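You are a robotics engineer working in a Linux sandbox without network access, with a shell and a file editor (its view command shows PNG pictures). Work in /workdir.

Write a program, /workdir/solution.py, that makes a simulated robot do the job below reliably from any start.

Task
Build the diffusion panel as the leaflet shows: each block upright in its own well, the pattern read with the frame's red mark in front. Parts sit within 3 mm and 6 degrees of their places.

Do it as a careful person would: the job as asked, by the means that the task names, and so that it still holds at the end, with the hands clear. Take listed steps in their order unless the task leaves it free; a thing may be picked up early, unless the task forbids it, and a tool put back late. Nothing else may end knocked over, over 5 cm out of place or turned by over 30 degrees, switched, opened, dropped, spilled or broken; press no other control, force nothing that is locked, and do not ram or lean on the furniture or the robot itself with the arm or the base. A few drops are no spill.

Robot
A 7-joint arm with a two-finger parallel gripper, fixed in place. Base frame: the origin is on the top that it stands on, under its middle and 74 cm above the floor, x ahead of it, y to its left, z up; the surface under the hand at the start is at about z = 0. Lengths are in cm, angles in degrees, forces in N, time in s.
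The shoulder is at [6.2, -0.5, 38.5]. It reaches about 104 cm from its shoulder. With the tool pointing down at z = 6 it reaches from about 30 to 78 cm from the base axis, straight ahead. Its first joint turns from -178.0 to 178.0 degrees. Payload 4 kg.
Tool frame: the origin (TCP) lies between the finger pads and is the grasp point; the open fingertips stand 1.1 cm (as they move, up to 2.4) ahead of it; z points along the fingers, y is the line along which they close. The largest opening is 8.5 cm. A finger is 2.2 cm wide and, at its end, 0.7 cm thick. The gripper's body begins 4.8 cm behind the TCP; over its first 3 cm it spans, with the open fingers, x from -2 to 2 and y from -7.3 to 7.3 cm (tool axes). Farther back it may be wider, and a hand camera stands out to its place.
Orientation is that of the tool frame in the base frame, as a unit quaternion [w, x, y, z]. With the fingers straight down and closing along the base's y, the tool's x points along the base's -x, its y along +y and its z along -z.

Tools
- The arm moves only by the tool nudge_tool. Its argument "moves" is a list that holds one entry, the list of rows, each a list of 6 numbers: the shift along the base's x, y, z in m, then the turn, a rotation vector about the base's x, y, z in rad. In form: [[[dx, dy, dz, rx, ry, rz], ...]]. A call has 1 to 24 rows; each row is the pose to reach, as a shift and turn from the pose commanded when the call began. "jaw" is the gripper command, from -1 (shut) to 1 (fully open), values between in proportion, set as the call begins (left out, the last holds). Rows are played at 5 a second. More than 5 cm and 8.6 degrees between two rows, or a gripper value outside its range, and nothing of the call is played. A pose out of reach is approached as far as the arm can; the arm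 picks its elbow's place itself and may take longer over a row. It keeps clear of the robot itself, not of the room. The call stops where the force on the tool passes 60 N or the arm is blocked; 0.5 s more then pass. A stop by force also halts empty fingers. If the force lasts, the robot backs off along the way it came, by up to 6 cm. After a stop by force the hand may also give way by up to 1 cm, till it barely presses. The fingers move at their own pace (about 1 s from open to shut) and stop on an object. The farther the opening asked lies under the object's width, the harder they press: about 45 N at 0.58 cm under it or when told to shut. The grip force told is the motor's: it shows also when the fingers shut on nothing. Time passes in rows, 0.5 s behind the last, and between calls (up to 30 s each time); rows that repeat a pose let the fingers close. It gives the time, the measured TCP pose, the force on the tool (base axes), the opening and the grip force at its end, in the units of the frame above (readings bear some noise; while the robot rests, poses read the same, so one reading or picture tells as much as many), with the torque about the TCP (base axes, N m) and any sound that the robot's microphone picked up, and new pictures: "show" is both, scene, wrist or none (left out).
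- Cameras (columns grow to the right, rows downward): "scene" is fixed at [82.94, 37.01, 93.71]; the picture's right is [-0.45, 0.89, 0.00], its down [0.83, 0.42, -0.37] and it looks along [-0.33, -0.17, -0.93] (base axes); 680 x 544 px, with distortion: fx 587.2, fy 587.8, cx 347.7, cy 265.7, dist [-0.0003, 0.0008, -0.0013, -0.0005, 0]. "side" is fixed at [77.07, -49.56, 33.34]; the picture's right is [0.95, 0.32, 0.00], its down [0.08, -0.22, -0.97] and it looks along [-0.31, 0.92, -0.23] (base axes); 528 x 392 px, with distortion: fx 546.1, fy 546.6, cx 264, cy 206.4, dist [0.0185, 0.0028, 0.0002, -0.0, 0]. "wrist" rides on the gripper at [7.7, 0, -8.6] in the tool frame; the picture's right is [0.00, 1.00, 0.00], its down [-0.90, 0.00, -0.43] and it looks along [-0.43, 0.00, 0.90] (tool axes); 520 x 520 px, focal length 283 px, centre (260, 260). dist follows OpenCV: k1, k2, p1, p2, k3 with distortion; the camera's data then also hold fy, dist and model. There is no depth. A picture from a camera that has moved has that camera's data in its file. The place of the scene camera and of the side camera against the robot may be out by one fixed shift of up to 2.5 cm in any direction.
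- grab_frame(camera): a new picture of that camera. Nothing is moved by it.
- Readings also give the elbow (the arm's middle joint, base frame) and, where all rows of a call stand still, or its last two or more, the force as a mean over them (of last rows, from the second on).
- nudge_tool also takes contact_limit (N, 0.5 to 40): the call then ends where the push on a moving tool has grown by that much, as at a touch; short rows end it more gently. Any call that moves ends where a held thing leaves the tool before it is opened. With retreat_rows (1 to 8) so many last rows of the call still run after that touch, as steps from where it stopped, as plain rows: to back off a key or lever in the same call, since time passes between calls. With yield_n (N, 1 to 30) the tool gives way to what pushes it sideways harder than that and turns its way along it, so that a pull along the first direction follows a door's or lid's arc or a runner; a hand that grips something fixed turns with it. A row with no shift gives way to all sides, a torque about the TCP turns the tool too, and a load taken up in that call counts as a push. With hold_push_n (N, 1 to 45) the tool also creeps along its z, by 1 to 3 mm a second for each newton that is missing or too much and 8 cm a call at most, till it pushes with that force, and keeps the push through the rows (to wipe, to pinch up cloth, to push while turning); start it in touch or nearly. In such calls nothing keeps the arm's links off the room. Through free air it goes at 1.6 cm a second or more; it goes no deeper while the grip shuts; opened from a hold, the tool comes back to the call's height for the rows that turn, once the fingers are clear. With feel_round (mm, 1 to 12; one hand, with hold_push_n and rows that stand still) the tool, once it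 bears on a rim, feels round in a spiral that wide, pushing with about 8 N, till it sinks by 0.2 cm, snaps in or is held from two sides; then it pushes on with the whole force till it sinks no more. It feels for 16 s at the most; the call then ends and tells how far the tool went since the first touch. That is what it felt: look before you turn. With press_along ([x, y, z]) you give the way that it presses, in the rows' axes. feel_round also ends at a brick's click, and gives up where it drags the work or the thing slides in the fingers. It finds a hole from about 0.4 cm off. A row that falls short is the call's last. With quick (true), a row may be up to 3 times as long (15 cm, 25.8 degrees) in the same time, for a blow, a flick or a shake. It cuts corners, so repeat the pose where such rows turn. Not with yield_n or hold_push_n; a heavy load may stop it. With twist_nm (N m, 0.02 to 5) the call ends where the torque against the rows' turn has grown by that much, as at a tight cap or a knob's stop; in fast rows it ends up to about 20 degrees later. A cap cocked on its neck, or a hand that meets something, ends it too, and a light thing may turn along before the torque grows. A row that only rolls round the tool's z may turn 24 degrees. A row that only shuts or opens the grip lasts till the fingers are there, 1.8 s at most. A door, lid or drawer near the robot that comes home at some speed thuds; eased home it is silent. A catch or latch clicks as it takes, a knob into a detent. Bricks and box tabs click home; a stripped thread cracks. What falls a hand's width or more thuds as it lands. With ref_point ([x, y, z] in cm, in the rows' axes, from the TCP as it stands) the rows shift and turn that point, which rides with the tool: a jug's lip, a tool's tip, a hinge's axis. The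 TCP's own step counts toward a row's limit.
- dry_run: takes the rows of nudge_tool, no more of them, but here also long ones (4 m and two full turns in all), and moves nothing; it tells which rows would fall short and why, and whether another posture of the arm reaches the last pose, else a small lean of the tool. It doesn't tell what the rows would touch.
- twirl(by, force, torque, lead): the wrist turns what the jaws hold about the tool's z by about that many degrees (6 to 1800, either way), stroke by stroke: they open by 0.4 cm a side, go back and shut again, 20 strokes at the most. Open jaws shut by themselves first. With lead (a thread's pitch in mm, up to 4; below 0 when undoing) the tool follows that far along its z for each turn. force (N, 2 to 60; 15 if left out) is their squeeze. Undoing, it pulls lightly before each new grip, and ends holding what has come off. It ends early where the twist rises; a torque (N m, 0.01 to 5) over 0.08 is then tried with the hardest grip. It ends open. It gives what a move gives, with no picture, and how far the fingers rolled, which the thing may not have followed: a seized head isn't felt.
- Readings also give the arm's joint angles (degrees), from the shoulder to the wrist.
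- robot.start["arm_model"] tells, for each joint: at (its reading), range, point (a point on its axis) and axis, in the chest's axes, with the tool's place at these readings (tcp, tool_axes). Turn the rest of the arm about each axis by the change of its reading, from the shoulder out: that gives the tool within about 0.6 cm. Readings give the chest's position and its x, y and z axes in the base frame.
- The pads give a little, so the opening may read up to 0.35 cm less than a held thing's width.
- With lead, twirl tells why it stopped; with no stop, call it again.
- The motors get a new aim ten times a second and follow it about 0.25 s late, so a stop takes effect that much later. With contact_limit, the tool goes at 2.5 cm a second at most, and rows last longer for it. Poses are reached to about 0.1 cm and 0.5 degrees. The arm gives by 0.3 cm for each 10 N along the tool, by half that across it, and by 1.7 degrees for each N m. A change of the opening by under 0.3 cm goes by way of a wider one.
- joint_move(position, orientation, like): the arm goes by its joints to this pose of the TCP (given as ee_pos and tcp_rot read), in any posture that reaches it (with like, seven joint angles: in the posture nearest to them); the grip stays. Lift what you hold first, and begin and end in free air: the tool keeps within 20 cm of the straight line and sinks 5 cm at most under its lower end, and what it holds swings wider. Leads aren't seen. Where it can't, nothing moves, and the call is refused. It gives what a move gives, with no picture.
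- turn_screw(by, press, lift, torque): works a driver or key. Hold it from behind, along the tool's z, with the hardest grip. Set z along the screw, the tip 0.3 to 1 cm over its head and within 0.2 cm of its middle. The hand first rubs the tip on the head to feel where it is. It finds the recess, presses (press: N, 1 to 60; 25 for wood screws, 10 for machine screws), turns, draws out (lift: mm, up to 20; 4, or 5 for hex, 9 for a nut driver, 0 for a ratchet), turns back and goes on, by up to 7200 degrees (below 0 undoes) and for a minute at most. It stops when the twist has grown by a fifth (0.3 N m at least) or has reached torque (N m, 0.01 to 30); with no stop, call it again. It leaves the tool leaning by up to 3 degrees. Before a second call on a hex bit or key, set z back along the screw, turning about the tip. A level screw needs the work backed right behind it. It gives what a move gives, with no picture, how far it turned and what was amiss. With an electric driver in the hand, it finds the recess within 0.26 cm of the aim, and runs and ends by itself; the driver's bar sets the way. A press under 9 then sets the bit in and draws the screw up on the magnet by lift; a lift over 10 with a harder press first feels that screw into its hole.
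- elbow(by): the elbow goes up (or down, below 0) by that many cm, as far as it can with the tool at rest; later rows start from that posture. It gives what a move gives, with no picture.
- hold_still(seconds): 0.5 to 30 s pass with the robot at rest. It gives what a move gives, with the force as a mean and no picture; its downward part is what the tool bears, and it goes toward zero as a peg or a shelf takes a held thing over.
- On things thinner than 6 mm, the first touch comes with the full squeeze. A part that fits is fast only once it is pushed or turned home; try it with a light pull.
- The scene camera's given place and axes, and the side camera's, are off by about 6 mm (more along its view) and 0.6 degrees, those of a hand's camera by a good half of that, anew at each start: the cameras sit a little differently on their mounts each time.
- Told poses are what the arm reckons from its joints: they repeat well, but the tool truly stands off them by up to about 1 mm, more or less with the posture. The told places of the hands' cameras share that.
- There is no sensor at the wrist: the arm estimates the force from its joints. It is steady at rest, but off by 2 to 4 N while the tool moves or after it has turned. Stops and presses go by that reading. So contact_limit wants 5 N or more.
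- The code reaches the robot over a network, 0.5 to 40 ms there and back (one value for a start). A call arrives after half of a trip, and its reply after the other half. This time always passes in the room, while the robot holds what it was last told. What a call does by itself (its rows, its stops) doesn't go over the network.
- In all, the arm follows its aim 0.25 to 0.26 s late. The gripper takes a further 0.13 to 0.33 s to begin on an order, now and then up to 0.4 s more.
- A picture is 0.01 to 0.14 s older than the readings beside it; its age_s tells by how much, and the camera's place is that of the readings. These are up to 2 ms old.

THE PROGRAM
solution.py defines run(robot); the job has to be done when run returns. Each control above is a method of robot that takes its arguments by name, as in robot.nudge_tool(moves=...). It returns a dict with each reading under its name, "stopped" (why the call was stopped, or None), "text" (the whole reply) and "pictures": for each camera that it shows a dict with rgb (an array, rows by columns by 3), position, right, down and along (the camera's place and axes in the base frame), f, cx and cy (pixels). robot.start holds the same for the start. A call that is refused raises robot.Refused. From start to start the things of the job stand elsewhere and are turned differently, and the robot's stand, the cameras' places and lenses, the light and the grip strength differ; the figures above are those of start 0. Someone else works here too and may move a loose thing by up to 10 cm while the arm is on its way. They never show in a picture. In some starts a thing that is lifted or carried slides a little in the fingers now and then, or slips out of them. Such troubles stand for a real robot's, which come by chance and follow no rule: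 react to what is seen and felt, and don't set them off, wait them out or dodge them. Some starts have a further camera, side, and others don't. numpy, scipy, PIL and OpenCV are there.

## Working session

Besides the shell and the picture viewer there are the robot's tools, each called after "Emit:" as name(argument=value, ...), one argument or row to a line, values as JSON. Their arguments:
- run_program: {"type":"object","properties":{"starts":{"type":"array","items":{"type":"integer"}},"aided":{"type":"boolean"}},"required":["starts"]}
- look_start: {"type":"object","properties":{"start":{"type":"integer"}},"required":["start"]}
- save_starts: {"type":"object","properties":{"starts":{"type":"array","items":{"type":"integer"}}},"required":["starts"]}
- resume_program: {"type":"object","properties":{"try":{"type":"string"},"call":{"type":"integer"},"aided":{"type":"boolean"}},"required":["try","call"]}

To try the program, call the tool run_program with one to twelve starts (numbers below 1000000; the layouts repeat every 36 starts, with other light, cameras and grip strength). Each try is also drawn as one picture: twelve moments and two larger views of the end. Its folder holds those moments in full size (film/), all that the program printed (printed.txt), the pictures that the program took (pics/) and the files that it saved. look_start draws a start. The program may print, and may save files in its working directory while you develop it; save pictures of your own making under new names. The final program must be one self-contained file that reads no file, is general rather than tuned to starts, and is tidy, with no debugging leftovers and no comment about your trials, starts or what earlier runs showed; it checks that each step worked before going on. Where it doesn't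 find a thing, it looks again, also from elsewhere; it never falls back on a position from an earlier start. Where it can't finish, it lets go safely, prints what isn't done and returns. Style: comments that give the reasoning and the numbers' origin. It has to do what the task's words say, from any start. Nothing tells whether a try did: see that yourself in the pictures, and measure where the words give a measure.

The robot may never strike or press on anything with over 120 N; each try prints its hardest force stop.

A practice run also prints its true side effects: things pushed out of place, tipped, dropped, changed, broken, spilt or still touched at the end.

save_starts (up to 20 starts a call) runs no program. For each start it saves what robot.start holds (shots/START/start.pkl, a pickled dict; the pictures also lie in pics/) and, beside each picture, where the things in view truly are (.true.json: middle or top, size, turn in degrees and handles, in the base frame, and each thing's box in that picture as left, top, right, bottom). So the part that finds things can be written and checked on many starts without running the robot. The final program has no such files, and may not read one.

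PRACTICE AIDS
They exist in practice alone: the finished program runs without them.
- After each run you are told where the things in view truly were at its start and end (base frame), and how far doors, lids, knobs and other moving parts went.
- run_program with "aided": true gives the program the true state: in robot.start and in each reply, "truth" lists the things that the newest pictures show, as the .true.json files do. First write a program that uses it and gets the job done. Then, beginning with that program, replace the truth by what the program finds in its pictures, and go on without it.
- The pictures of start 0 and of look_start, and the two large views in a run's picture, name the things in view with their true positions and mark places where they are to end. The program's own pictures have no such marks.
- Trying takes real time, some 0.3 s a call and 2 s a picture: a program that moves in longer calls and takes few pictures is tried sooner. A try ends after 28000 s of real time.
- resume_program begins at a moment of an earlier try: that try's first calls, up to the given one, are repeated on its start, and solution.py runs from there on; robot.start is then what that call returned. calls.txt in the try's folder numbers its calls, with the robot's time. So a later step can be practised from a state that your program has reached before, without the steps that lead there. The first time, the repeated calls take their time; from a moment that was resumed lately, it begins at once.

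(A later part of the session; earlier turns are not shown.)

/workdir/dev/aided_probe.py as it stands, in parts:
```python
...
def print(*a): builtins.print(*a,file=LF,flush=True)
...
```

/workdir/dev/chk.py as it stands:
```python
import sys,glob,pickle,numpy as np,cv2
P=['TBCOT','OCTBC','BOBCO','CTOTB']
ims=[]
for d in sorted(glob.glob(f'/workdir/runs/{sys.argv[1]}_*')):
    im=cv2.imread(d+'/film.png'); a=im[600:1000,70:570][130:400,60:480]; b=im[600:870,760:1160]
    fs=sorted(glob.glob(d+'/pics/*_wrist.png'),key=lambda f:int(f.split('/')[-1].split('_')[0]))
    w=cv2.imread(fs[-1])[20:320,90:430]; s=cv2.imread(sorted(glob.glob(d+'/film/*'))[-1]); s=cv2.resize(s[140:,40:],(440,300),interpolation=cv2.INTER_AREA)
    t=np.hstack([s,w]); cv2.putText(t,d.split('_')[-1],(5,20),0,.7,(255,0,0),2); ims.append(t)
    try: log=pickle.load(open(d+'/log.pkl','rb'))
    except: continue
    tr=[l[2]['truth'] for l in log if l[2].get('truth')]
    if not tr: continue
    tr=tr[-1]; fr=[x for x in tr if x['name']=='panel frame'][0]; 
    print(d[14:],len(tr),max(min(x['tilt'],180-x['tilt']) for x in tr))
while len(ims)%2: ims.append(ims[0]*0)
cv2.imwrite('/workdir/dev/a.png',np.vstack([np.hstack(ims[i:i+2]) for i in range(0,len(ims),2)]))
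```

Emit:
run_program(
  starts=[18,19,20,22,23,24,26,27,29,30,31,32],
  aided=true,
)

```text
start 18: the program ran to its end; ended at 603 s after 263 calls; force stops 0; side effects: none; picture: runs/014_start18/film.png
truly, at the start (base frame, cm): panel frame middle [46.8, 32.0, 2.2], turned 90.0 degrees; panel block middle [50.7, 7.0, 3.4], turned -89.0 degrees; panel block middle [45.3, 0.0, 5.4], turned 93.0 degrees; panel block middle [52.3, 50.0, 2.4], turned 91.0 degrees; panel block middle [45.3, 57.0, 4.4], turned 89.0 degrees; panel block middle [45.3, 14.0, 3.4], turned 87.0 degrees; panel block middle [38.1, 48.9, 4.4], turned -76.0 degrees; panel block middle [59.3, 50.0, 2.4], turned 92.0 degrees; panel block middle [52.3, 57.0, 3.4], turned 90.0 degrees; panel block middle [38.3, 7.0, 5.4], turned 88.0 degrees; panel block middle [59.3, 7.0, 2.4], turned 86.0 degrees; panel block middle [46.8, 65.5, 5.4], turned -180.0 degrees; panel block middle [52.3, 0.0, 4.4], turned 91.0 degrees; panel block middle [52.3, 64.0, 5.4], turned 89.0 degrees; panel block middle [59.3, 14.0, 2.4], turned 87.0 degrees; panel block middle [38.3, 14.0, 4.4], turned 94.0 degrees
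truly, at the end (base frame, cm): panel frame middle [46.6, 31.8, 2.2], turned 91.0 degrees; panel block middle [40.6, 23.5, 4.9], turned -89.0 degrees; panel block middle [44.4, 35.8, 6.9], turned 91.0 degrees; panel block middle [48.6, 36.0, 3.9], turned 91.0 degrees; panel block middle [44.7, 23.6, 5.9], turned 91.0 degrees; panel block middle [40.3, 39.8, 4.9], turned -89.0 degrees; panel block middle [48.7, 27.7, 5.9], turned 1.0 degrees; panel block middle [52.9, 23.8, 3.9], turned -179.0 degrees; panel block middle [52.8, 27.8, 4.9], turned 92.0 degrees; panel block middle [40.5, 27.6, 6.9], turned 91.0 degrees; panel block middle [44.6, 27.7, 3.9], turned 91.0 degrees; panel block middle [48.8, 23.6, 6.9], turned -179.0 degrees; panel block middle [40.4, 35.7, 5.9], turned 1.0 degrees; panel block middle [48.7, 31.8, 6.9], turned 1.0 degrees; panel block middle [40.5, 31.7, 3.9], turned 91.0 degrees; panel block middle [48.5, 40.0, 5.9], turned -179.0 degrees
[94] the frame isn't where it was.
[263] The panel is built.
retries (0, 'feel', 1, 'elbow', 3, 'calls', 264) cpu 47

start 19: the program ran to its end; ended at 571 s after 247 calls; force stops 0; side effects: none; picture: runs/014_start19/film.png
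truly, at the start (base frame, cm): panel frame middle [41.8, 37.0, 2.2], turned 90.0 degrees; panel block middle [47.3, 12.0, 3.4], turned 86.0 degrees; panel block middle [40.3, 5.0, 5.4], turned 93.0 degrees; panel block middle [47.3, 55.0, 2.4], turned 91.0 degrees; panel block middle [40.3, 62.0, 4.4], turned 89.0 degrees; panel block middle [40.3, 19.0, 3.4], turned 87.0 degrees; panel block middle [33.3, 55.0, 4.4], turned 94.0 degrees; panel block middle [54.3, 55.0, 2.4], turned 92.0 degrees; panel block middle [47.3, 62.0, 3.4], turned 90.0 degrees; panel block middle [33.3, 12.0, 5.4], turned 88.0 degrees; panel block middle [54.3, 12.0, 2.4], turned 86.0 degrees; panel block middle [40.3, 69.0, 5.4], turned 93.0 degrees; panel block middle [47.3, 5.0, 4.4], turned 91.0 degrees; panel block middle [47.3, 69.0, 5.4], turned 89.0 degrees; panel block middle [54.3, 19.0, 2.4], turned 87.0 degrees; panel block middle [33.3, 19.0, 4.4], turned 94.0 degrees
truly, at the end (base frame, cm): panel frame middle [41.8, 37.0, 2.2], turned 90.0 degrees; panel block middle [39.8, 37.1, 4.9], turned 90.0 degrees; panel block middle [35.7, 32.9, 6.9], turned 90.0 degrees; panel block middle [39.7, 45.2, 3.9], turned -180.0 degrees; panel block middle [47.9, 37.1, 5.9], turned 90.0 degrees; panel block middle [35.7, 28.8, 4.9], turned 90.0 degrees; panel block middle [39.8, 28.9, 5.9], turned -180.0 degrees; panel block middle [48.0, 28.9, 3.9], turned -180.0 degrees; panel block middle [47.9, 41.1, 4.9], turned 180.0 degrees; panel block middle [47.9, 45.3, 6.9], turned 90.0 degrees; panel block middle [39.8, 32.9, 3.9], turned 90.0 degrees; panel block middle [43.8, 28.8, 6.9], turned 0.0 degrees; panel block middle [35.7, 41.1, 5.9], turned -180.0 degrees; panel block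 middle [43.8, 37.1, 6.9], turned 0.0 degrees; panel block middle [35.6, 37.1, 3.9], turned 90.0 degrees; panel block middle [43.9, 32.9, 5.9], turned -180.0 degrees
[247] The panel is built.
retries (0, 'feel', 0, 'elbow', 3, 'calls', 248) cpu 46

start 20: the program ran to its end; ended at 574 s after 258 calls; force stops 0; side effects: none; picture: runs/014_start20/film.png
truly, at the start (base frame, cm): panel frame middle [46.8, 27.0, 2.2], turned 90.0 degrees; panel block middle [52.3, 2.0, 3.4], turned 86.0 degrees; panel block middle [45.3, -5.0, 5.4], turned 93.0 degrees; panel block middle [51.3, 44.3, 2.4], turned -112.0 degrees; panel block middle [45.3, 52.0, 4.4], turned 89.0 degrees; panel block middle [44.2, 7.9, 3.4], turned -106.0 degrees; panel block middle [38.7, 43.8, 4.4], turned 73.0 degrees; panel block middle [59.3, 45.0, 2.4], turned 92.0 degrees; panel block middle [52.3, 52.0, 3.4], turned 90.0 degrees; panel block middle [38.3, 2.0, 5.4], turned 88.0 degrees; panel block middle [59.3, 2.0, 2.4], turned 86.0 degrees; panel block middle [45.3, 59.0, 5.4], turned 93.0 degrees; panel block middle [52.3, -5.0, 4.4], turned 91.0 degrees; panel block middle [52.3, 59.0, 5.4], turned 89.0 degrees; panel block middle [59.3, 9.0, 2.4], turned 87.0 degrees; panel block middle [38.3, 9.0, 4.4], turned 94.0 degrees
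truly, at the end (base frame, cm): panel frame middle [46.8, 27.0, 2.2], turned 90.0 degrees; panel block middle [44.8, 27.0, 4.9], turned 90.0 degrees; panel block middle [40.7, 22.9, 6.9], turned 90.0 degrees; panel block middle [53.0, 18.8, 3.9], turned -90.0 degrees; panel block middle [48.9, 35.2, 5.9], turned 90.0 degrees; panel block middle [52.9, 31.1, 4.9], turned -90.0 degrees; panel block middle [44.8, 18.8, 5.9], turned 0.0 degrees; panel block middle [44.8, 35.2, 3.9], turned -180.0 degrees; panel block middle [53.0, 22.9, 4.9], turned 0.0 degrees; panel block middle [44.8, 31.1, 6.9], turned 90.0 degrees; panel block middle [44.8, 22.9, 3.9], turned 90.0 degrees; panel block middle [48.9, 27.0, 6.9], turned 90.0 degrees; panel block middle [40.7, 31.1, 5.9], turned 0.0 degrees; panel block middle [48.9, 18.8, 6.9], turned 90.0 degrees; panel block middle [40.7, 27.0, 3.9], turned 90.0 degrees; panel block middle [48.9, 22.9, 5.9], turned -179.0 degrees
[114] the teal block has left the fingers.
[258] The panel is built.
retries (0, 'feel', 1, 'elbow', 1, 'calls', 259) cpu 44

start 22: the program ran to its end; ended at 612 s after 265 calls; force stops 0; side effects: none; picture: runs/014_start22/film.png
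truly, at the start (base frame, cm): panel frame middle [46.8, 27.0, 2.2], turned 90.0 degrees; panel block middle [52.9, 0.8, 3.4], turned -92.0 degrees; panel block middle [46.7, -5.0, 5.4], turned 12.0 degrees; panel block middle [52.3, 45.0, 2.4], turned 91.0 degrees; panel block middle [45.3, 52.0, 4.4], turned 89.0 degrees; panel block middle [45.3, 9.0, 3.4], turned 87.0 degrees; panel block middle [38.3, 45.0, 4.4], turned 94.0 degrees; panel block middle [59.3, 45.0, 2.4], turned 92.0 degrees; panel block middle [52.9, 53.3, 3.4], turned 120.0 degrees; panel block middle [38.3, 2.0, 5.4], turned 88.0 degrees; panel block middle [59.3, 2.0, 2.4], turned 86.0 degrees; panel block middle [45.3, 59.0, 5.4], turned 93.0 degrees; panel block middle [53.4, -6.6, 4.4], turned -158.0 degrees; panel block middle [52.3, 59.0, 5.4], turned 89.0 degrees; panel block middle [59.3, 9.0, 2.4], turned 87.0 degrees; panel block middle [38.3, 9.0, 4.4], turned 94.0 degrees
truly, at the end (base frame, cm): panel frame middle [47.0, 27.1, 2.2], turned 90.0 degrees; panel block middle [40.8, 19.0, 4.9], turned 180.0 degrees; panel block middle [53.1, 35.3, 6.9], turned 0.0 degrees; panel block middle [44.9, 35.3, 3.9], turned 90.0 degrees; panel block middle [49.1, 35.3, 5.9], turned 90.0 degrees; panel block middle [44.9, 27.1, 4.9], turned 90.0 degrees; panel block middle [44.9, 19.0, 5.9], turned 180.0 degrees; panel block middle [49.0, 31.2, 3.9], turned 180.0 degrees; panel block middle [53.2, 31.2, 4.9], turned 180.0 degrees; panel block middle [40.8, 23.1, 6.9], turned 90.0 degrees; panel block middle [44.8, 23.1, 3.9], turned 90.0 degrees; panel block middle [49.0, 27.1, 6.9], turned 90.0 degrees; panel block middle [40.9, 31.2, 5.9], turned -91.0 degrees; panel block middle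 [49.0, 19.0, 6.9], turned 90.0 degrees; panel block middle [40.8, 27.2, 3.9], turned 90.0 degrees; panel block middle [49.0, 23.0, 5.9], turned 180.0 degrees
[17] the cream block isn't where it was.
[210] the brown block isn't where it was.
[265] The panel is built.
retries (0, 'feel', 1, 'elbow', 3, 'calls', 266) cpu 47

start 23: the program ran to its end; ended at 540 s after 241 calls; force stops 0; side effects: none; picture: runs/014_start23/film.png
truly, at the start (base frame, cm): panel frame middle [46.8, 27.0, 2.2], turned 90.0 degrees; panel block middle [52.3, 2.0, 3.4], turned 86.0 degrees; panel block middle [45.3, -5.0, 5.4], turned 93.0 degrees; panel block middle [52.3, 45.0, 2.4], turned 91.0 degrees; panel block middle [45.3, 52.0, 4.4], turned 89.0 degrees; panel block middle [45.3, 9.0, 3.4], turned 87.0 degrees; panel block middle [38.3, 45.0, 4.4], turned 94.0 degrees; panel block middle [59.3, 45.0, 2.4], turned 92.0 degrees; panel block middle [52.3, 52.0, 3.4], turned 90.0 degrees; panel block middle [38.3, 2.0, 5.4], turned 88.0 degrees; panel block middle [59.3, 2.0, 2.4], turned 86.0 degrees; panel block middle [45.3, 59.0, 5.4], turned 93.0 degrees; panel block middle [52.3, -5.0, 4.4], turned 91.0 degrees; panel block middle [52.3, 59.0, 5.4], turned 89.0 degrees; panel block middle [57.9, 8.2, 2.4], turned -67.0 degrees; panel block middle [38.3, 9.0, 4.4], turned 94.0 degrees
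truly, at the end (base frame, cm): panel frame middle [46.8, 27.0, 2.2], turned 90.0 degrees; panel block middle [44.8, 27.0, 4.9], turned 90.0 degrees; panel block middle [40.7, 22.9, 6.9], turned 90.0 degrees; panel block middle [48.8, 31.2, 3.9], turned 90.0 degrees; panel block middle [52.9, 27.0, 5.9], turned 90.0 degrees; panel block middle [53.0, 22.9, 4.9], turned 0.0 degrees; panel block middle [44.8, 18.8, 5.9], turned 180.0 degrees; panel block middle [44.8, 35.2, 3.9], turned -180.0 degrees; panel block middle [53.0, 31.1, 4.9], turned -180.0 degrees; panel block middle [44.7, 31.2, 6.9], turned 90.0 degrees; panel block middle [40.7, 27.0, 3.9], turned 90.0 degrees; panel block middle [48.8, 27.0, 6.9], turned 90.0 degrees; panel block middle [40.6, 31.1, 5.9], turned 0.0 degrees; panel block middle [48.9, 18.8, 6.9], turned 90.0 degrees; panel block middle [44.8, 22.9, 3.9], turned -90.0 degrees; panel block middle [48.9, 22.9, 5.9], turned -180.0 degrees
[241] The panel is built.
retries (0, 'feel', 0, 'elbow', 1, 'calls', 242) cpu 44

start 24: the program ran to its end; ended at 572 s after 249 calls; force stops 0; side effects: none; picture: runs/014_start24/film.png
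truly, at the start (base frame, cm): panel frame middle [47.8, 27.8, 2.2], turned 90.0 degrees; panel block middle [53.5, 2.8, 3.4], turned 86.0 degrees; panel block middle [48.0, -3.1, 5.4], turned 4.0 degrees; panel block middle [53.2, 45.8, 2.4], turned 91.0 degrees; panel block middle [46.2, 52.7, 4.4], turned 89.0 degrees; panel block middle [46.4, 9.7, 3.4], turned 87.0 degrees; panel block middle [39.2, 45.7, 4.4], turned 94.0 degrees; panel block middle [59.1, 44.5, 2.4], turned -63.0 degrees; panel block middle [53.2, 52.8, 3.4], turned 90.0 degrees; panel block middle [39.5, 2.7, 5.4], turned 88.0 degrees; panel block middle [60.5, 2.8, 2.4], turned 86.0 degrees; panel block middle [44.9, 58.9, 5.4], turned -172.0 degrees; panel block middle [54.9, -3.4, 4.4], turned 124.0 degrees; panel block middle [54.9, 59.3, 5.4], turned -120.0 degrees; panel block middle [60.4, 9.8, 2.4], turned 87.0 degrees; panel block middle [39.4, 9.7, 4.4], turned 94.0 degrees
truly, at the end (base frame, cm): panel frame middle [48.0, 27.9, 2.2], turned 90.0 degrees; panel block middle [46.0, 27.9, 4.9], turned -1.0 degrees; panel block middle [41.8, 23.9, 6.9], turned 0.0 degrees; panel block middle [50.0, 31.9, 3.9], turned 90.0 degrees; panel block middle [54.1, 27.9, 5.9], turned -1.0 degrees; panel block middle [41.8, 19.7, 4.9], turned 89.0 degrees; panel block middle [45.9, 19.7, 5.9], turned 180.0 degrees; panel block middle [45.9, 23.8, 3.9], turned -90.0 degrees; panel block middle [54.1, 23.7, 4.9], turned 0.0 degrees; panel block middle [46.0, 32.0, 6.9], turned 89.0 degrees; panel block middle [46.0, 36.1, 3.9], turned 90.0 degrees; panel block middle [50.0, 19.7, 6.9], turned 180.0 degrees; panel block middle [41.9, 32.0, 5.9], turned 180.0 degrees; panel block middle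 [50.1, 27.9, 6.9], turned 180.0 degrees; panel block middle [41.9, 27.9, 3.9], turned 90.0 degrees; panel block middle [50.0, 23.8, 5.9], turned 180.0 degrees
[249] The panel is built.
retries (0, 'feel', 1, 'elbow', 2, 'calls', 250) cpu 42

start 26: the program ran to its end; ended at 658 s after 290 calls; force stops 0; side effects: none; picture: runs/014_start26/film.png
truly, at the start (base frame, cm): panel frame middle [47.4, 28.4, 2.2], turned 91.0 degrees; panel block middle [53.3, 3.5, 3.4], turned 87.0 degrees; panel block middle [46.4, -3.6, 5.4], turned 94.0 degrees; panel block middle [52.6, 46.5, 2.4], turned 92.0 degrees; panel block middle [45.5, 53.4, 4.4], turned 90.0 degrees; panel block middle [46.9, 9.1, 3.4], turned -167.0 degrees; panel block middle [38.6, 46.3, 4.4], turned 95.0 degrees; panel block middle [59.6, 46.6, 2.4], turned 93.0 degrees; panel block middle [51.6, 54.0, 3.4], turned -35.0 degrees; panel block middle [39.3, 3.3, 5.4], turned 89.0 degrees; panel block middle [60.3, 3.6, 2.4], turned 87.0 degrees; panel block middle [46.1, 62.1, 5.4], turned 70.0 degrees; panel block middle [53.4, -3.5, 4.4], turned 92.0 degrees; panel block middle [52.4, 60.5, 5.4], turned 90.0 degrees; panel block middle [60.2, 10.6, 2.4], turned 88.0 degrees; panel block middle [39.2, 10.3, 4.4], turned 95.0 degrees
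truly, at the end (base frame, cm): panel frame middle [47.4, 28.6, 2.2], turned 90.0 degrees; panel block middle [41.3, 36.7, 4.9], turned 90.0 degrees; panel block middle [45.4, 32.7, 6.9], turned 91.0 degrees; panel block middle [49.4, 32.6, 3.9], turned 91.0 degrees; panel block middle [45.5, 20.4, 5.9], turned 90.0 degrees; panel block middle [45.4, 28.6, 4.9], turned -90.0 degrees; panel block middle [49.6, 24.5, 5.9], turned -179.0 degrees; panel block middle [45.4, 36.7, 3.9], turned -180.0 degrees; panel block middle [53.6, 32.7, 4.9], turned -90.0 degrees; panel block middle [41.3, 24.4, 6.9], turned 90.0 degrees; panel block middle [45.5, 24.4, 3.9], turned 90.0 degrees; panel block middle [49.5, 28.6, 6.9], turned 0.0 degrees; panel block middle [41.3, 32.6, 5.9], turned 0.0 degrees; panel block middle [49.6, 20.3, 6.9], turned 1.0 degrees; panel block middle [41.3, 28.5, 3.9], turned 90.0 degrees; panel block middle [49.5, 36.8, 5.9], turned -180.0 degrees
[104] the teal block has left the fingers.
[111] the teal block isn't where it was.
[200] the orange block has left the fingers.
[290] The panel is built.
retries (0, 'feel', 1, 'elbow', 4, 'calls', 291) cpu 51

start 27: the program ran to its end; ended at 603 s after 264 calls; force stops 0; side effects: none; picture: runs/014_start27/film.png
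truly, at the start (base frame, cm): panel frame middle [46.8, 27.0, 2.2], turned 90.0 degrees; panel block middle [52.3, 2.0, 3.4], turned 86.0 degrees; panel block middle [45.3, -5.0, 5.4], turned 93.0 degrees; panel block middle [52.3, 45.0, 2.4], turned 91.0 degrees; panel block middle [46.4, 52.8, 4.4], turned -20.0 degrees; panel block middle [45.3, 9.0, 3.4], turned 87.0 degrees; panel block middle [37.2, 44.1, 4.4], turned -163.0 degrees; panel block middle [59.3, 45.0, 2.4], turned 92.0 degrees; panel block middle [52.3, 52.0, 3.4], turned 90.0 degrees; panel block middle [38.3, 2.0, 5.4], turned 88.0 degrees; panel block middle [59.8, 3.5, 2.4], turned 97.0 degrees; panel block middle [45.3, 59.0, 5.4], turned 93.0 degrees; panel block middle [52.3, -5.0, 4.4], turned 91.0 degrees; panel block middle [52.3, 59.0, 5.4], turned 89.0 degrees; panel block middle [59.3, 9.0, 2.4], turned 87.0 degrees; panel block middle [38.3, 9.0, 4.4], turned 94.0 degrees
truly, at the end (base frame, cm): panel frame middle [46.8, 27.0, 2.2], turned 90.0 degrees; panel block middle [53.0, 22.9, 4.9], turned -90.0 degrees; panel block middle [40.7, 22.9, 6.9], turned 90.0 degrees; panel block middle [48.9, 31.1, 3.9], turned 90.0 degrees; panel block middle [53.0, 27.1, 5.9], turned -180.0 degrees; panel block middle [44.8, 27.0, 4.9], turned 90.0 degrees; panel block middle [48.9, 23.0, 5.9], turned -90.0 degrees; panel block middle [40.7, 27.0, 3.9], turned -180.0 degrees; panel block middle [52.9, 31.1, 4.9], turned 0.0 degrees; panel block middle [44.8, 31.1, 6.9], turned 90.0 degrees; panel block middle [44.8, 35.2, 3.9], turned 90.0 degrees; panel block middle [48.9, 27.1, 6.9], turned 90.0 degrees; panel block middle [44.8, 18.8, 5.9], turned 90.0 degrees; panel block middle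 [48.9, 18.9, 6.9], turned 90.0 degrees; panel block middle [44.8, 23.0, 3.9], turned -180.0 degrees; panel block middle [48.8, 35.2, 5.9], turned -180.0 degrees
[18] the cream block isn't where it was.
[117] one of the orange blocks has gone from its place.
[264] The panel is built.
retries (0, 'feel', 1, 'elbow', 2, 'calls', 265) cpu 48

start 29: the program ran to its end; ended at 627 s after 276 calls; force stops 0; side effects: none; picture: runs/014_start29/film.png
truly, at the start (base frame, cm): panel frame middle [47.2, 27.1, 2.2], turned 89.0 degrees; panel block middle [52.5, 2.0, 3.4], turned 85.0 degrees; panel block middle [45.4, -4.9, 5.4], turned 92.0 degrees; panel block middle [53.5, 46.5, 2.4], turned -83.0 degrees; panel block middle [47.2, 51.3, 4.4], turned 138.0 degrees; panel block middle [45.6, 9.1, 3.4], turned 86.0 degrees; panel block middle [38.9, 45.1, 4.4], turned 93.0 degrees; panel block middle [59.9, 45.0, 2.4], turned 91.0 degrees; panel block middle [52.9, 52.0, 3.4], turned 89.0 degrees; panel block middle [38.5, 2.1, 5.4], turned 87.0 degrees; panel block middle [59.5, 2.0, 2.4], turned 85.0 degrees; panel block middle [45.7, 57.2, 5.4], turned 91.0 degrees; panel block middle [51.8, -3.9, 4.4], turned 71.0 degrees; panel block middle [53.0, 59.0, 5.4], turned 88.0 degrees; panel block middle [59.6, 9.0, 2.4], turned 86.0 degrees; panel block middle [38.5, 10.0, 4.4], turned -177.0 degrees
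truly, at the end (base frame, cm): panel frame middle [47.2, 27.1, 2.2], turned 90.0 degrees; panel block middle [53.4, 22.9, 4.9], turned 89.0 degrees; panel block middle [41.1, 23.0, 6.9], turned 89.0 degrees; panel block middle [49.3, 31.2, 3.9], turned -1.0 degrees; panel block middle [41.1, 31.2, 5.9], turned -90.0 degrees; panel block middle [41.2, 35.3, 4.9], turned 0.0 degrees; panel block middle [49.2, 22.9, 5.9], turned 179.0 degrees; panel block middle [45.2, 35.3, 3.9], turned 180.0 degrees; panel block middle [53.4, 31.1, 4.9], turned 0.0 degrees; panel block middle [53.4, 35.2, 6.9], turned 90.0 degrees; panel block middle [45.2, 23.0, 3.9], turned 90.0 degrees; panel block middle [45.2, 31.2, 6.9], turned 89.0 degrees; panel block middle [45.1, 18.9, 5.9], turned 90.0 degrees; panel block middle [49.3, 27.1, 6.9], turned -1.0 degrees; panel block middle [41.1, 27.1, 3.9], turned 90.0 degrees; panel block middle [49.4, 35.3, 5.9], turned -90.0 degrees
[108] the teal block has left the fingers.
[175] the orange block has left the fingers.
[276] The panel is built.
retries (0, 'feel', 0, 'elbow', 1, 'calls', 277) cpu 46

start 30: the program ran to its end; ended at 556 s after 249 calls; force stops 0; side effects: none; picture: runs/014_start30/film.png
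truly, at the start (base frame, cm): panel frame middle [46.8, 22.0, 2.2], turned 90.0 degrees; panel block middle [52.3, -3.0, 3.4], turned 86.0 degrees; panel block middle [45.3, -10.0, 5.4], turned 93.0 degrees; panel block middle [52.3, 38.6, 2.4], turned -92.0 degrees; panel block middle [44.1, 46.1, 4.4], turned 56.0 degrees; panel block middle [45.3, 4.0, 3.4], turned 87.0 degrees; panel block middle [38.3, 40.0, 4.4], turned 94.0 degrees; panel block middle [59.3, 40.0, 2.4], turned 92.0 degrees; panel block middle [51.2, 48.5, 3.4], turned -28.0 degrees; panel block middle [38.3, -3.0, 5.4], turned 88.0 degrees; panel block middle [59.3, -3.0, 2.4], turned 86.0 degrees; panel block middle [45.3, 54.0, 5.4], turned 93.0 degrees; panel block middle [52.3, -10.0, 4.4], turned 91.0 degrees; panel block middle [52.3, 54.0, 5.4], turned 89.0 degrees; panel block middle [59.3, 4.0, 2.4], turned 87.0 degrees; panel block middle [38.3, 4.0, 4.4], turned 94.0 degrees
truly, at the end (base frame, cm): panel frame middle [46.8, 22.0, 2.2], turned 90.0 degrees; panel block middle [40.7, 30.2, 4.9], turned 0.0 degrees; panel block middle [40.7, 17.9, 6.9], turned 90.0 degrees; panel block middle [40.7, 22.0, 3.9], turned -90.0 degrees; panel block middle [48.9, 30.2, 5.9], turned 90.0 degrees; panel block middle [40.7, 13.8, 4.9], turned 90.0 degrees; panel block middle [44.7, 13.8, 5.9], turned -179.0 degrees; panel block middle [48.9, 26.1, 3.9], turned -180.0 degrees; panel block middle [52.9, 26.1, 4.9], turned -90.0 degrees; panel block middle [44.8, 26.1, 6.9], turned 90.0 degrees; panel block middle [44.8, 30.2, 3.9], turned 90.0 degrees; panel block middle [52.9, 30.2, 6.9], turned 90.0 degrees; panel block middle [40.6, 26.0, 5.9], turned 0.0 degrees; panel block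 middle [48.9, 22.0, 6.9], turned 90.0 degrees; panel block middle [44.8, 17.9, 3.9], turned 90.0 degrees; panel block middle [48.8, 17.9, 5.9], turned -180.0 degrees
[93] the teal block isn't where it was.
[249] The panel is built.
retries (0, 'feel', 0, 'elbow', 1, 'calls', 250) cpu 44

start 31: the program ran to its end; ended at 564 s after 246 calls; force stops 0; side effects: none; picture: runs/014_start31/film.png
truly, at the start (base frame, cm): panel frame middle [48.0, 31.7, 2.2], turned 90.0 degrees; panel block middle [51.9, 6.6, 3.4], turned -88.0 degrees; panel block middle [46.6, -0.3, 5.4], turned 93.0 degrees; panel block middle [53.4, 49.8, 2.4], turned 91.0 degrees; panel block middle [46.3, 56.7, 4.4], turned 89.0 degrees; panel block middle [46.5, 13.7, 3.4], turned 87.0 degrees; panel block middle [39.4, 49.7, 4.4], turned 94.0 degrees; panel block middle [60.4, 49.8, 2.4], turned 92.0 degrees; panel block middle [53.3, 56.8, 3.4], turned 90.0 degrees; panel block middle [41.0, 5.7, 5.4], turned 63.0 degrees; panel block middle [61.2, 5.7, 2.4], turned -64.0 degrees; panel block middle [46.3, 63.7, 5.4], turned 93.0 degrees; panel block middle [53.6, -0.2, 4.4], turned 91.0 degrees; panel block middle [52.3, 63.3, 5.4], turned -57.0 degrees; panel block middle [60.2, 12.8, 2.4], turned 7.0 degrees; panel block middle [39.5, 13.7, 4.4], turned 94.0 degrees
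truly, at the end (base frame, cm): panel frame middle [48.0, 31.7, 2.2], turned 90.0 degrees; panel block middle [41.8, 39.9, 4.9], turned -90.0 degrees; panel block middle [41.9, 27.6, 6.9], turned 90.0 degrees; panel block middle [45.9, 39.9, 3.9], turned 90.0 degrees; panel block middle [50.0, 40.0, 5.9], turned 0.0 degrees; panel block middle [41.9, 23.5, 4.9], turned 90.0 degrees; panel block middle [46.0, 23.5, 5.9], turned -180.0 degrees; panel block middle [54.2, 23.6, 3.9], turned -180.0 degrees; panel block middle [54.2, 27.7, 4.9], turned -90.0 degrees; panel block middle [54.0, 40.0, 6.9], turned 90.0 degrees; panel block middle [46.0, 27.6, 3.9], turned -90.0 degrees; panel block middle [50.0, 23.6, 6.9], turned 90.0 degrees; panel block middle [41.9, 35.8, 5.9], turned 0.0 degrees; panel block middle [50.0, 31.8, 6.9], turned -90.0 degrees; panel block middle [41.8, 31.7, 3.9], turned 0.0 degrees; panel block middle [50.1, 27.7, 5.9], turned -180.0 degrees
[246] The panel is built.
retries (0, 'feel', 0, 'elbow', 2, 'calls', 247) cpu 44

start 32: the program ran to its end; ended at 549 s after 246 calls; force stops 0; side effects: none; picture: runs/014_start32/film.png
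truly, at the start (base frame, cm): panel frame middle [47.7, 27.1, 2.2], turned 91.0 degrees; panel block middle [53.5, 2.2, 3.4], turned 87.0 degrees; panel block middle [46.6, -4.9, 5.4], turned 94.0 degrees; panel block middle [53.1, 45.2, 2.4], turned 92.0 degrees; panel block middle [45.2, 51.3, 4.4], turned 54.0 degrees; panel block middle [45.5, 10.7, 3.4], turned 102.0 degrees; panel block middle [39.1, 45.0, 4.4], turned 95.0 degrees; panel block middle [60.8, 46.8, 2.4], turned -159.0 degrees; panel block middle [53.0, 52.2, 3.4], turned 91.0 degrees; panel block middle [39.5, 2.0, 5.4], turned 89.0 degrees; panel block middle [60.5, 2.3, 2.4], turned 87.0 degrees; panel block middle [45.9, 59.1, 5.4], turned 94.0 degrees; panel block middle [53.6, -4.8, 4.4], turned 92.0 degrees; panel block middle [53.8, 59.5, 5.4], turned 164.0 degrees; panel block middle [61.1, 10.9, 2.4], turned 115.0 degrees; panel block middle [39.4, 9.0, 4.4], turned 95.0 degrees
truly, at the end (base frame, cm): panel frame middle [47.8, 27.1, 2.2], turned 91.0 degrees; panel block middle [41.5, 35.3, 4.9], turned 90.0 degrees; panel block middle [45.7, 31.3, 6.9], turned 90.0 degrees; panel block middle [49.8, 31.3, 3.9], turned 91.0 degrees; panel block middle [49.7, 35.3, 5.9], turned 91.0 degrees; panel block middle [41.7, 18.9, 4.9], turned 90.0 degrees; panel block middle [45.8, 18.9, 5.9], turned -179.0 degrees; panel block middle [54.0, 19.0, 3.9], turned -89.0 degrees; panel block middle [53.9, 23.1, 4.9], turned -180.0 degrees; panel block middle [41.7, 22.9, 6.9], turned 91.0 degrees; panel block middle [41.7, 27.1, 3.9], turned 91.0 degrees; panel block middle [49.9, 18.9, 6.9], turned 90.0 degrees; panel block middle [41.6, 31.2, 5.9], turned 0.0 degrees; panel block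 middle [49.8, 27.2, 6.9], turned 90.0 degrees; panel block middle [45.8, 23.1, 3.9], turned 91.0 degrees; panel block middle [49.9, 23.0, 5.9], turned -179.0 degrees
[246] The panel is built.
retries (0, 'feel', 0, 'elbow', 2, 'calls', 247) cpu 43
```

```bash
cd /workdir; cat > dev/st.py <<'E'
import pickle,glob,sys,numpy as np
for d in sorted(glob.glob(f'/workdir/runs/{sys.argv[1]}_*')):
    log=pickle.load(open(d+'/log.pkl','rb'))
    print(d[14:],' '.join(f"{k}:{'feel%d'%(r['time_s']-log[k-1][2]['time_s']) if 'feel_round' in kw else kw.get('contact_limit')}/{r['force'][2]}" for k,(n,kw,r) in enumerate(log) if r['stopped'] or 'feel_round' in kw), 'maxF',max(np.linalg.norm(r['force']) for n,kw,r in log if 'force' in r).round(1), [r['sound'] for n,kw,r in log if r.get('sound')] or '')
E
python3 dev/st.py 014 | cut -c1-200; grep -B9 -A6 "frame isn" runs/014_start18/log.txt | cut -c1-150; grep -B4 -A14 "teal block has left" runs/014_start26/log.txt | cut -c1-170; for s in 20 22 24 26 27; do echo == $s; grep -B4 -A2 "tool feel" runs/014_start$s/log.txt | grep -v STOP| cut -c1-130 | head -4; done
```

```text
014_start18 90:7.0/0.3 91:7.0/0.1 93:feel6/-1.4 maxF 4.5 
014_start19  maxF 3.8 
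014_start20 90:7.0/0.3 91:7.0/0.7 93:feel2/-0.4 113:None/-2.3 161:7.0/-2.7 maxF 4.9 
014_start22 110:7.0/0.7 111:7.0/-1.9 113:feel17/5.6 162:7.0/-1.0 maxF 7.6 
014_start23 221:7.0/3.1 maxF 4.0 
014_start24 34:7.0/-1.1 57:7.0/-0.1 58:7.0/-0.2 60:feel17/6.5 163:7.0/-1.7 maxF 7.6 
014_start26 69:7.0/0.8 70:7.0/-1.2 72:feel17/7.1 103:None/1.1 199:None/0.5 maxF 8.6 
014_start27 44:7.0/0.4 45:7.0/0.1 47:feel2/0.1 132:7.0/0.6 maxF 7.2 
014_start29 107:None/-0.2 174:None/-2.9 maxF 9.6 
014_start30  maxF 9.7 
014_start31  maxF 7.6 
014_start32 125:7.0/-0.9 237:7.0/0.1 maxF 9.8 
[87 t=210.4] insert (0, 4)
[87 t=210.4] line_up (0, 4)
[88 t=212.8] measure_load done [-0.11  0.03  3.25] lean 3.1 foot 3.57 [-0.05  0.13] frame [46.83 32.08  2.12]
[89 t=213.8] measure_load done [-0.11  0.03  3.25] lean 0.3 foot 3.72 [-0.02 -0.  ] frame [46.81 32.06  2.12]
[90 t=216.0] STOP stopped in row 8: the force on the tool changed by as much as was asked; the commanded pose now lies on the row's line, as far along
[91 t=217.3] STOP stopped in row 4: the force on the tool changed by as much as was asked; the commanded pose now lies on the row's line, as far along
[92 t=218.2] measure_load done [-0.11  0.02  3.25] lean 0.0 foot 3.22 [0.03 0.01] frame [46.81 32.05  2.12]
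[92 t=218.2] SPECIAL nudge_tool feel
[93 t=225.0] STOP stopped in row 3: it sank and bears again, or is held from two sides; the commanded pose is now the measured one [0.4, 0.3, -1.4] [3
[94 t=225.9] PRINT Looking again, as the frame isn't where it was.
[100 t=237.9] take_stock done missing [0, 0, 0, 0] placed 6 strays []
[102 t=245.0] measure_load done [-0.04  0.02  3.25] lean 3.4 foot 7.27 [0.03 0.21] frame [46.69 31.84  2.12]
[103 t=246.1] insert (0, 4)
[103 t=246.1] line_up (0, 4)
[104 t=248.4] measure_load done [-0.04  0.02  3.25] lean 0.0 foot 3.76 [-0.03  0.04] frame [46.73 31.84  2.12]
[105 t=251.0] measure_load done [-0.04  0.02  3.25] lean 0.0 foot 2.38 [-0.02  0.03] frame [46.74 31.85  2.12]
[96 t=236.1] measure_load done [0.03 0.02 3.65] lean 0.1 foot 2.36 [ 0.02 -0.01] frame [47.51 28.47  2.1 ]
[98 t=239.0] pick T[45.76 46.32  3.35] lean 0 cost 2.4 tilt 0 head -4 open 5.2 [-0.   -0.    3.72] (1, 2)
[102 t=247.0] pick done [-0.    0.    3.65] 3.59
[103 t=248.9] STOP stopped in row 6: the held thing left the tool; the commanded pose is now the measured one [0.1, -0.2, 1.1] [45.6, 46.3, 16.58] [47.8, 53.9, -3.2, 66.4
[104 t=250.6] PRINT Looking again, as the teal block has left the fingers.
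[109 t=259.5] take_stock done missing [0, 0, 0, 0] placed 7 strays []
[109 t=259.5] pick T[45.53 45.31  3.35] lean 0 cost 1.4 tilt 0 head 0 open 5.2 [0.   0.   3.22] (1, 2)
[111 t=264.9] PRINT Looking again, as the teal block isn't where it was.
[117 t=275.3] take_stock done missing [0, 0, 0, 0] placed 7 strays []
[117 t=275.3] pick T[52.26 46.84  3.35] lean 0 cost 0.6 tilt 0 head -0 open 5.2 [0.   0.   2.12] (3, 1)
[121 t=285.6] pick done [0.01 0.   2.08] 3.59
[123 t=290.6] measure_load done [ 0.01 -0.    2.12] lean 0.2 foot 7.32 [-0.14 -0.  ] frame [47.52 28.5   2.1 ]
[124 t=291.6] insert (3, 1)
[124 t=291.6] line_up (3, 1)
[125 t=293.9] measure_load done [0.01 0.   2.12] lean 0.2 foot 3.71 [ 0.02 -0.04] frame [47.53 28.47  2.1 ]
[126 t=296.6] measure_load done [ 0.01 -0.    2.12] lean 0.3 foot 2.36 [-0.02 -0.05] frame [47.52 28.49  2.1 ]
[128 t=299.7] pick T[46.94  8.99  3.35] lean 0 cost 2.8 tilt 0 head -77 open 5.2 [ 0.   -0.    3.72] (1, 2)
[132 t=308.0] pick done [0.02 0.   3.72] 3.59
[134 t=313.3] measure_load done [0.02 0.01 3.67] lean 0.1 foot 7.41 [0.06 0.  ] frame [47.54 28.43  2.1 ]
== 20
[89 t=213.6] measure_load done [-0.1   0.01  3.74] lean 0.2 foot 3.74 [ 0.03 -0.02] frame [46.87 26.94  2.13]
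[92 t=218.2] measure_load done [-0.1   0.01  3.74] lean 0.3 foot 3.13 [0.01 0.07] frame [46.84 26.96  2.13]
[92 t=218.2] SPECIAL nudge_tool feel
[94 t=221.9] measure_load done [-0.1   0.01  3.67] lean 0.8 foot 2.33 [0.04 0.07] frame [46.86 26.93  2.13]
== 22
[109 t=267.2] measure_load done [0.   0.02 3.79] lean 0.1 foot 3.69 [-0.01  0.05] frame [46.79 27.01  2.08]
[112 t=271.5] measure_load done [0.   0.03 3.79] lean 0.2 foot 3.03 [-0.    0.06] frame [46.81 27.02  2.08]
[112 t=271.5] SPECIAL nudge_tool feel
[114 t=290.2] measure_load done [0.   0.03 3.78] lean 0.5 foot 2.25 [-0.07  0.07] frame [46.93 27.15  2.08]
== 24
[56 t=143.7] measure_load done [0.02 0.01 2.69] lean 0.3 foot 3.7 [-0.04 -0.04] frame [47.88 27.79  2.1 ]
[59 t=148.2] measure_load done [0.02 0.01 2.68] lean 0.3 foot 3.17 [ 0.04 -0.01] frame [47.88 27.72  2.1 ]
[59 t=148.2] SPECIAL nudge_tool feel
[61 t=166.7] measure_load done [0.02 0.   2.69] lean 0.3 foot 2.33 [-0.03  0.04] frame [47.99 27.84  2.1 ]
== 26
[68 t=162.7] measure_load done [0.02 0.01 2.69] lean 0.2 foot 3.67 [-0.03 -0.  ] frame [47.5  28.31  2.1 ]
[71 t=167.1] measure_load done [0.02 0.01 2.69] lean 0.2 foot 3.19 [-0.   -0.02] frame [47.47 28.32  2.1 ]
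[71 t=167.1] SPECIAL nudge_tool feel
[73 t=185.6] measure_load done [0.02 0.02 2.69] lean 0.2 foot 2.37 [ 0.01 -0.02] frame [47.49 28.46  2.1 ]
== 27
[43 t=120.6] measure_load done [-0.06  0.02  2.39] lean 0.3 foot 3.73 [-0.05 -0.02] frame [46.76 26.96  2.13]
[46 t=125.1] measure_load done [-0.06  0.02  2.31] lean 0.4 foot 3.2 [ 0.05 -0.01] frame [46.74 26.94  2.13]
[46 t=125.1] SPECIAL nudge_tool feel
[48 t=128.8] measure_load done [-0.06  0.02  2.4 ] lean 0.4 foot 2.24 [0.02 0.04] frame [46.76 26.97  2.13]
```

```bash
cd /workdir && python3 dev/chk.py 014 | awk '{print $3}' | tr '\n' ' '; python3 - <<'E' | cut -c1-220
import pickle,numpy as np
log=pickle.load(open(f'runs/014_start18/log.pkl','rb'))
for k in list(range(85,95))+[101,102,103,104]:
    n,kw,r=log[k]; t=[x for x in r.get('truth',[]) if np.linalg.norm(np.subtract(x['centre'],r['ee_pos']))<4]
    print(k,r['time_s'],r['ee_pos'],r['tcp_rot'],r['joint angles'],np.round(np.array(kw['moves'][0][-1][3:])*57.3,1) if 'moves' in kw else n,[(x['centre'],x['tilt']) for x in t])
E
```

```text
0 0 0 0 0 0 0 0 0 0 0 0 85 206.1 [45.29, 14.07, 16.15] [0.001, 1.0, -0.026, 0.0] [5.3, 36.9, -20.6, 110.2, 20.9, 36.6, -42.0] [ 0. -0. -0.] [([45.3, 14.0, 13.0], 0)]
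86 209.4 [40.56, 40.21, 13.05] [-0.002, 1.0, -0.002, 0.001] [38.6, 49.6, -18.1, 88.0, 19.3, 45.2, -64.5] [ 0.  -0.   3.2] [([40.6, 40.2, 9.9], 1)]
87 210.4 [40.55, 40.2, 13.04] [-0.002, 1.0, -0.002, 0.0] [38.6, 49.6, -18.1, 88.0, 19.3, 45.2, -64.5] [-0.1  0.   0.1] [([40.6, 40.2, 9.8], 1)]
88 212.8 [40.57, 40.21, 9.44] [-0.002, 1.0, 0.003, 0.0] [39.3, 53.2, -16.7, 88.5, 20.2, 41.2, -64.7] [-0. -0. -0.] [([40.6, 40.2, 6.3], 0)]
89 213.8 [40.52, 40.26, 9.47] [0.003, 1.0, 0.003, 0.027] [42.4, 52.0, -13.9, 90.5, 22.0, 38.6, -67.9] [-0.  -3.1 -0.1] [([40.8, 40.2, 6.3], 3)]
90 216.0 [40.52, 40.29, 8.98] [0.0, 1.0, -0.001, 0.027] [42.5, 52.5, -13.6, 90.7, 21.9, 37.7, -68.2] [ 0.1 -0.  -0.1] [([40.8, 40.2, 5.8], 3)]
91 217.3 [40.51, 40.29, 8.98] [0.0, 1.0, -0.001, 0.027] [42.6, 52.5, -13.6, 90.7, 21.8, 37.7, -68.2] [ 0. -0.  0.] [([40.7, 40.2, 5.8], 3)]
92 218.2 [40.51, 40.3, 8.98] [0.001, 1.0, -0.001, 0.027] [42.6, 52.5, -13.6, 90.7, 21.8, 37.7, -68.2] [0. 0. 0.] [([40.8, 40.2, 5.8], 3)]
93 225.0 [39.99, 39.87, 8.15] [-0.002, 1.0, 0.004, 0.017] [41.8, 53.1, -14.0, 91.6, 21.2, 36.6, -66.9] [0. 0. 0.] [([40.2, 39.8, 5.0], 2)]
94 225.9 [40.0, 39.87, 8.15] [-0.002, 1.0, 0.004, 0.017] [41.8, 53.1, -14.0, 91.6, 21.2, 36.6, -66.9] [0. 0. 0.] [([40.2, 39.8, 5.0], 2)]
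101 243.7 [40.36, 39.27, 13.71] [-0.02, 0.112, 0.993, -0.003] [17.9, 63.5, -59.1, 86.5, 55.8, 64.6, 78.6] [ -3.6   1.3 167.2] [([40.2, 39.2, 10.5], 3)]
102 245.0 [40.25, 39.89, 13.11] [-0.029, -0.007, 1.0, 0.001] [17.9, 65.9, -61.2, 85.1, 57.3, 66.2, 91.8] [ 0.7  0.6 13.9] [([40.0, 39.8, 9.9], 3)]
103 246.1 [40.25, 39.86, 13.2] [0.0, -0.011, 1.0, 0.003] [18.6, 64.1, -59.9, 88.2, 59.9, 63.8, 88.6] [ 0.  -3.4  0.1] [([40.2, 39.8, 10.0], 0)]
104 248.4 [40.28, 39.87, 9.49] [0.001, -0.01, 1.0, -0.001] [19.6, 67.4, -57.7, 88.5, 63.2, 61.2, 86.6] [ 0. -0. -0.] [([40.2, 39.8, 6.3], 0)]
```

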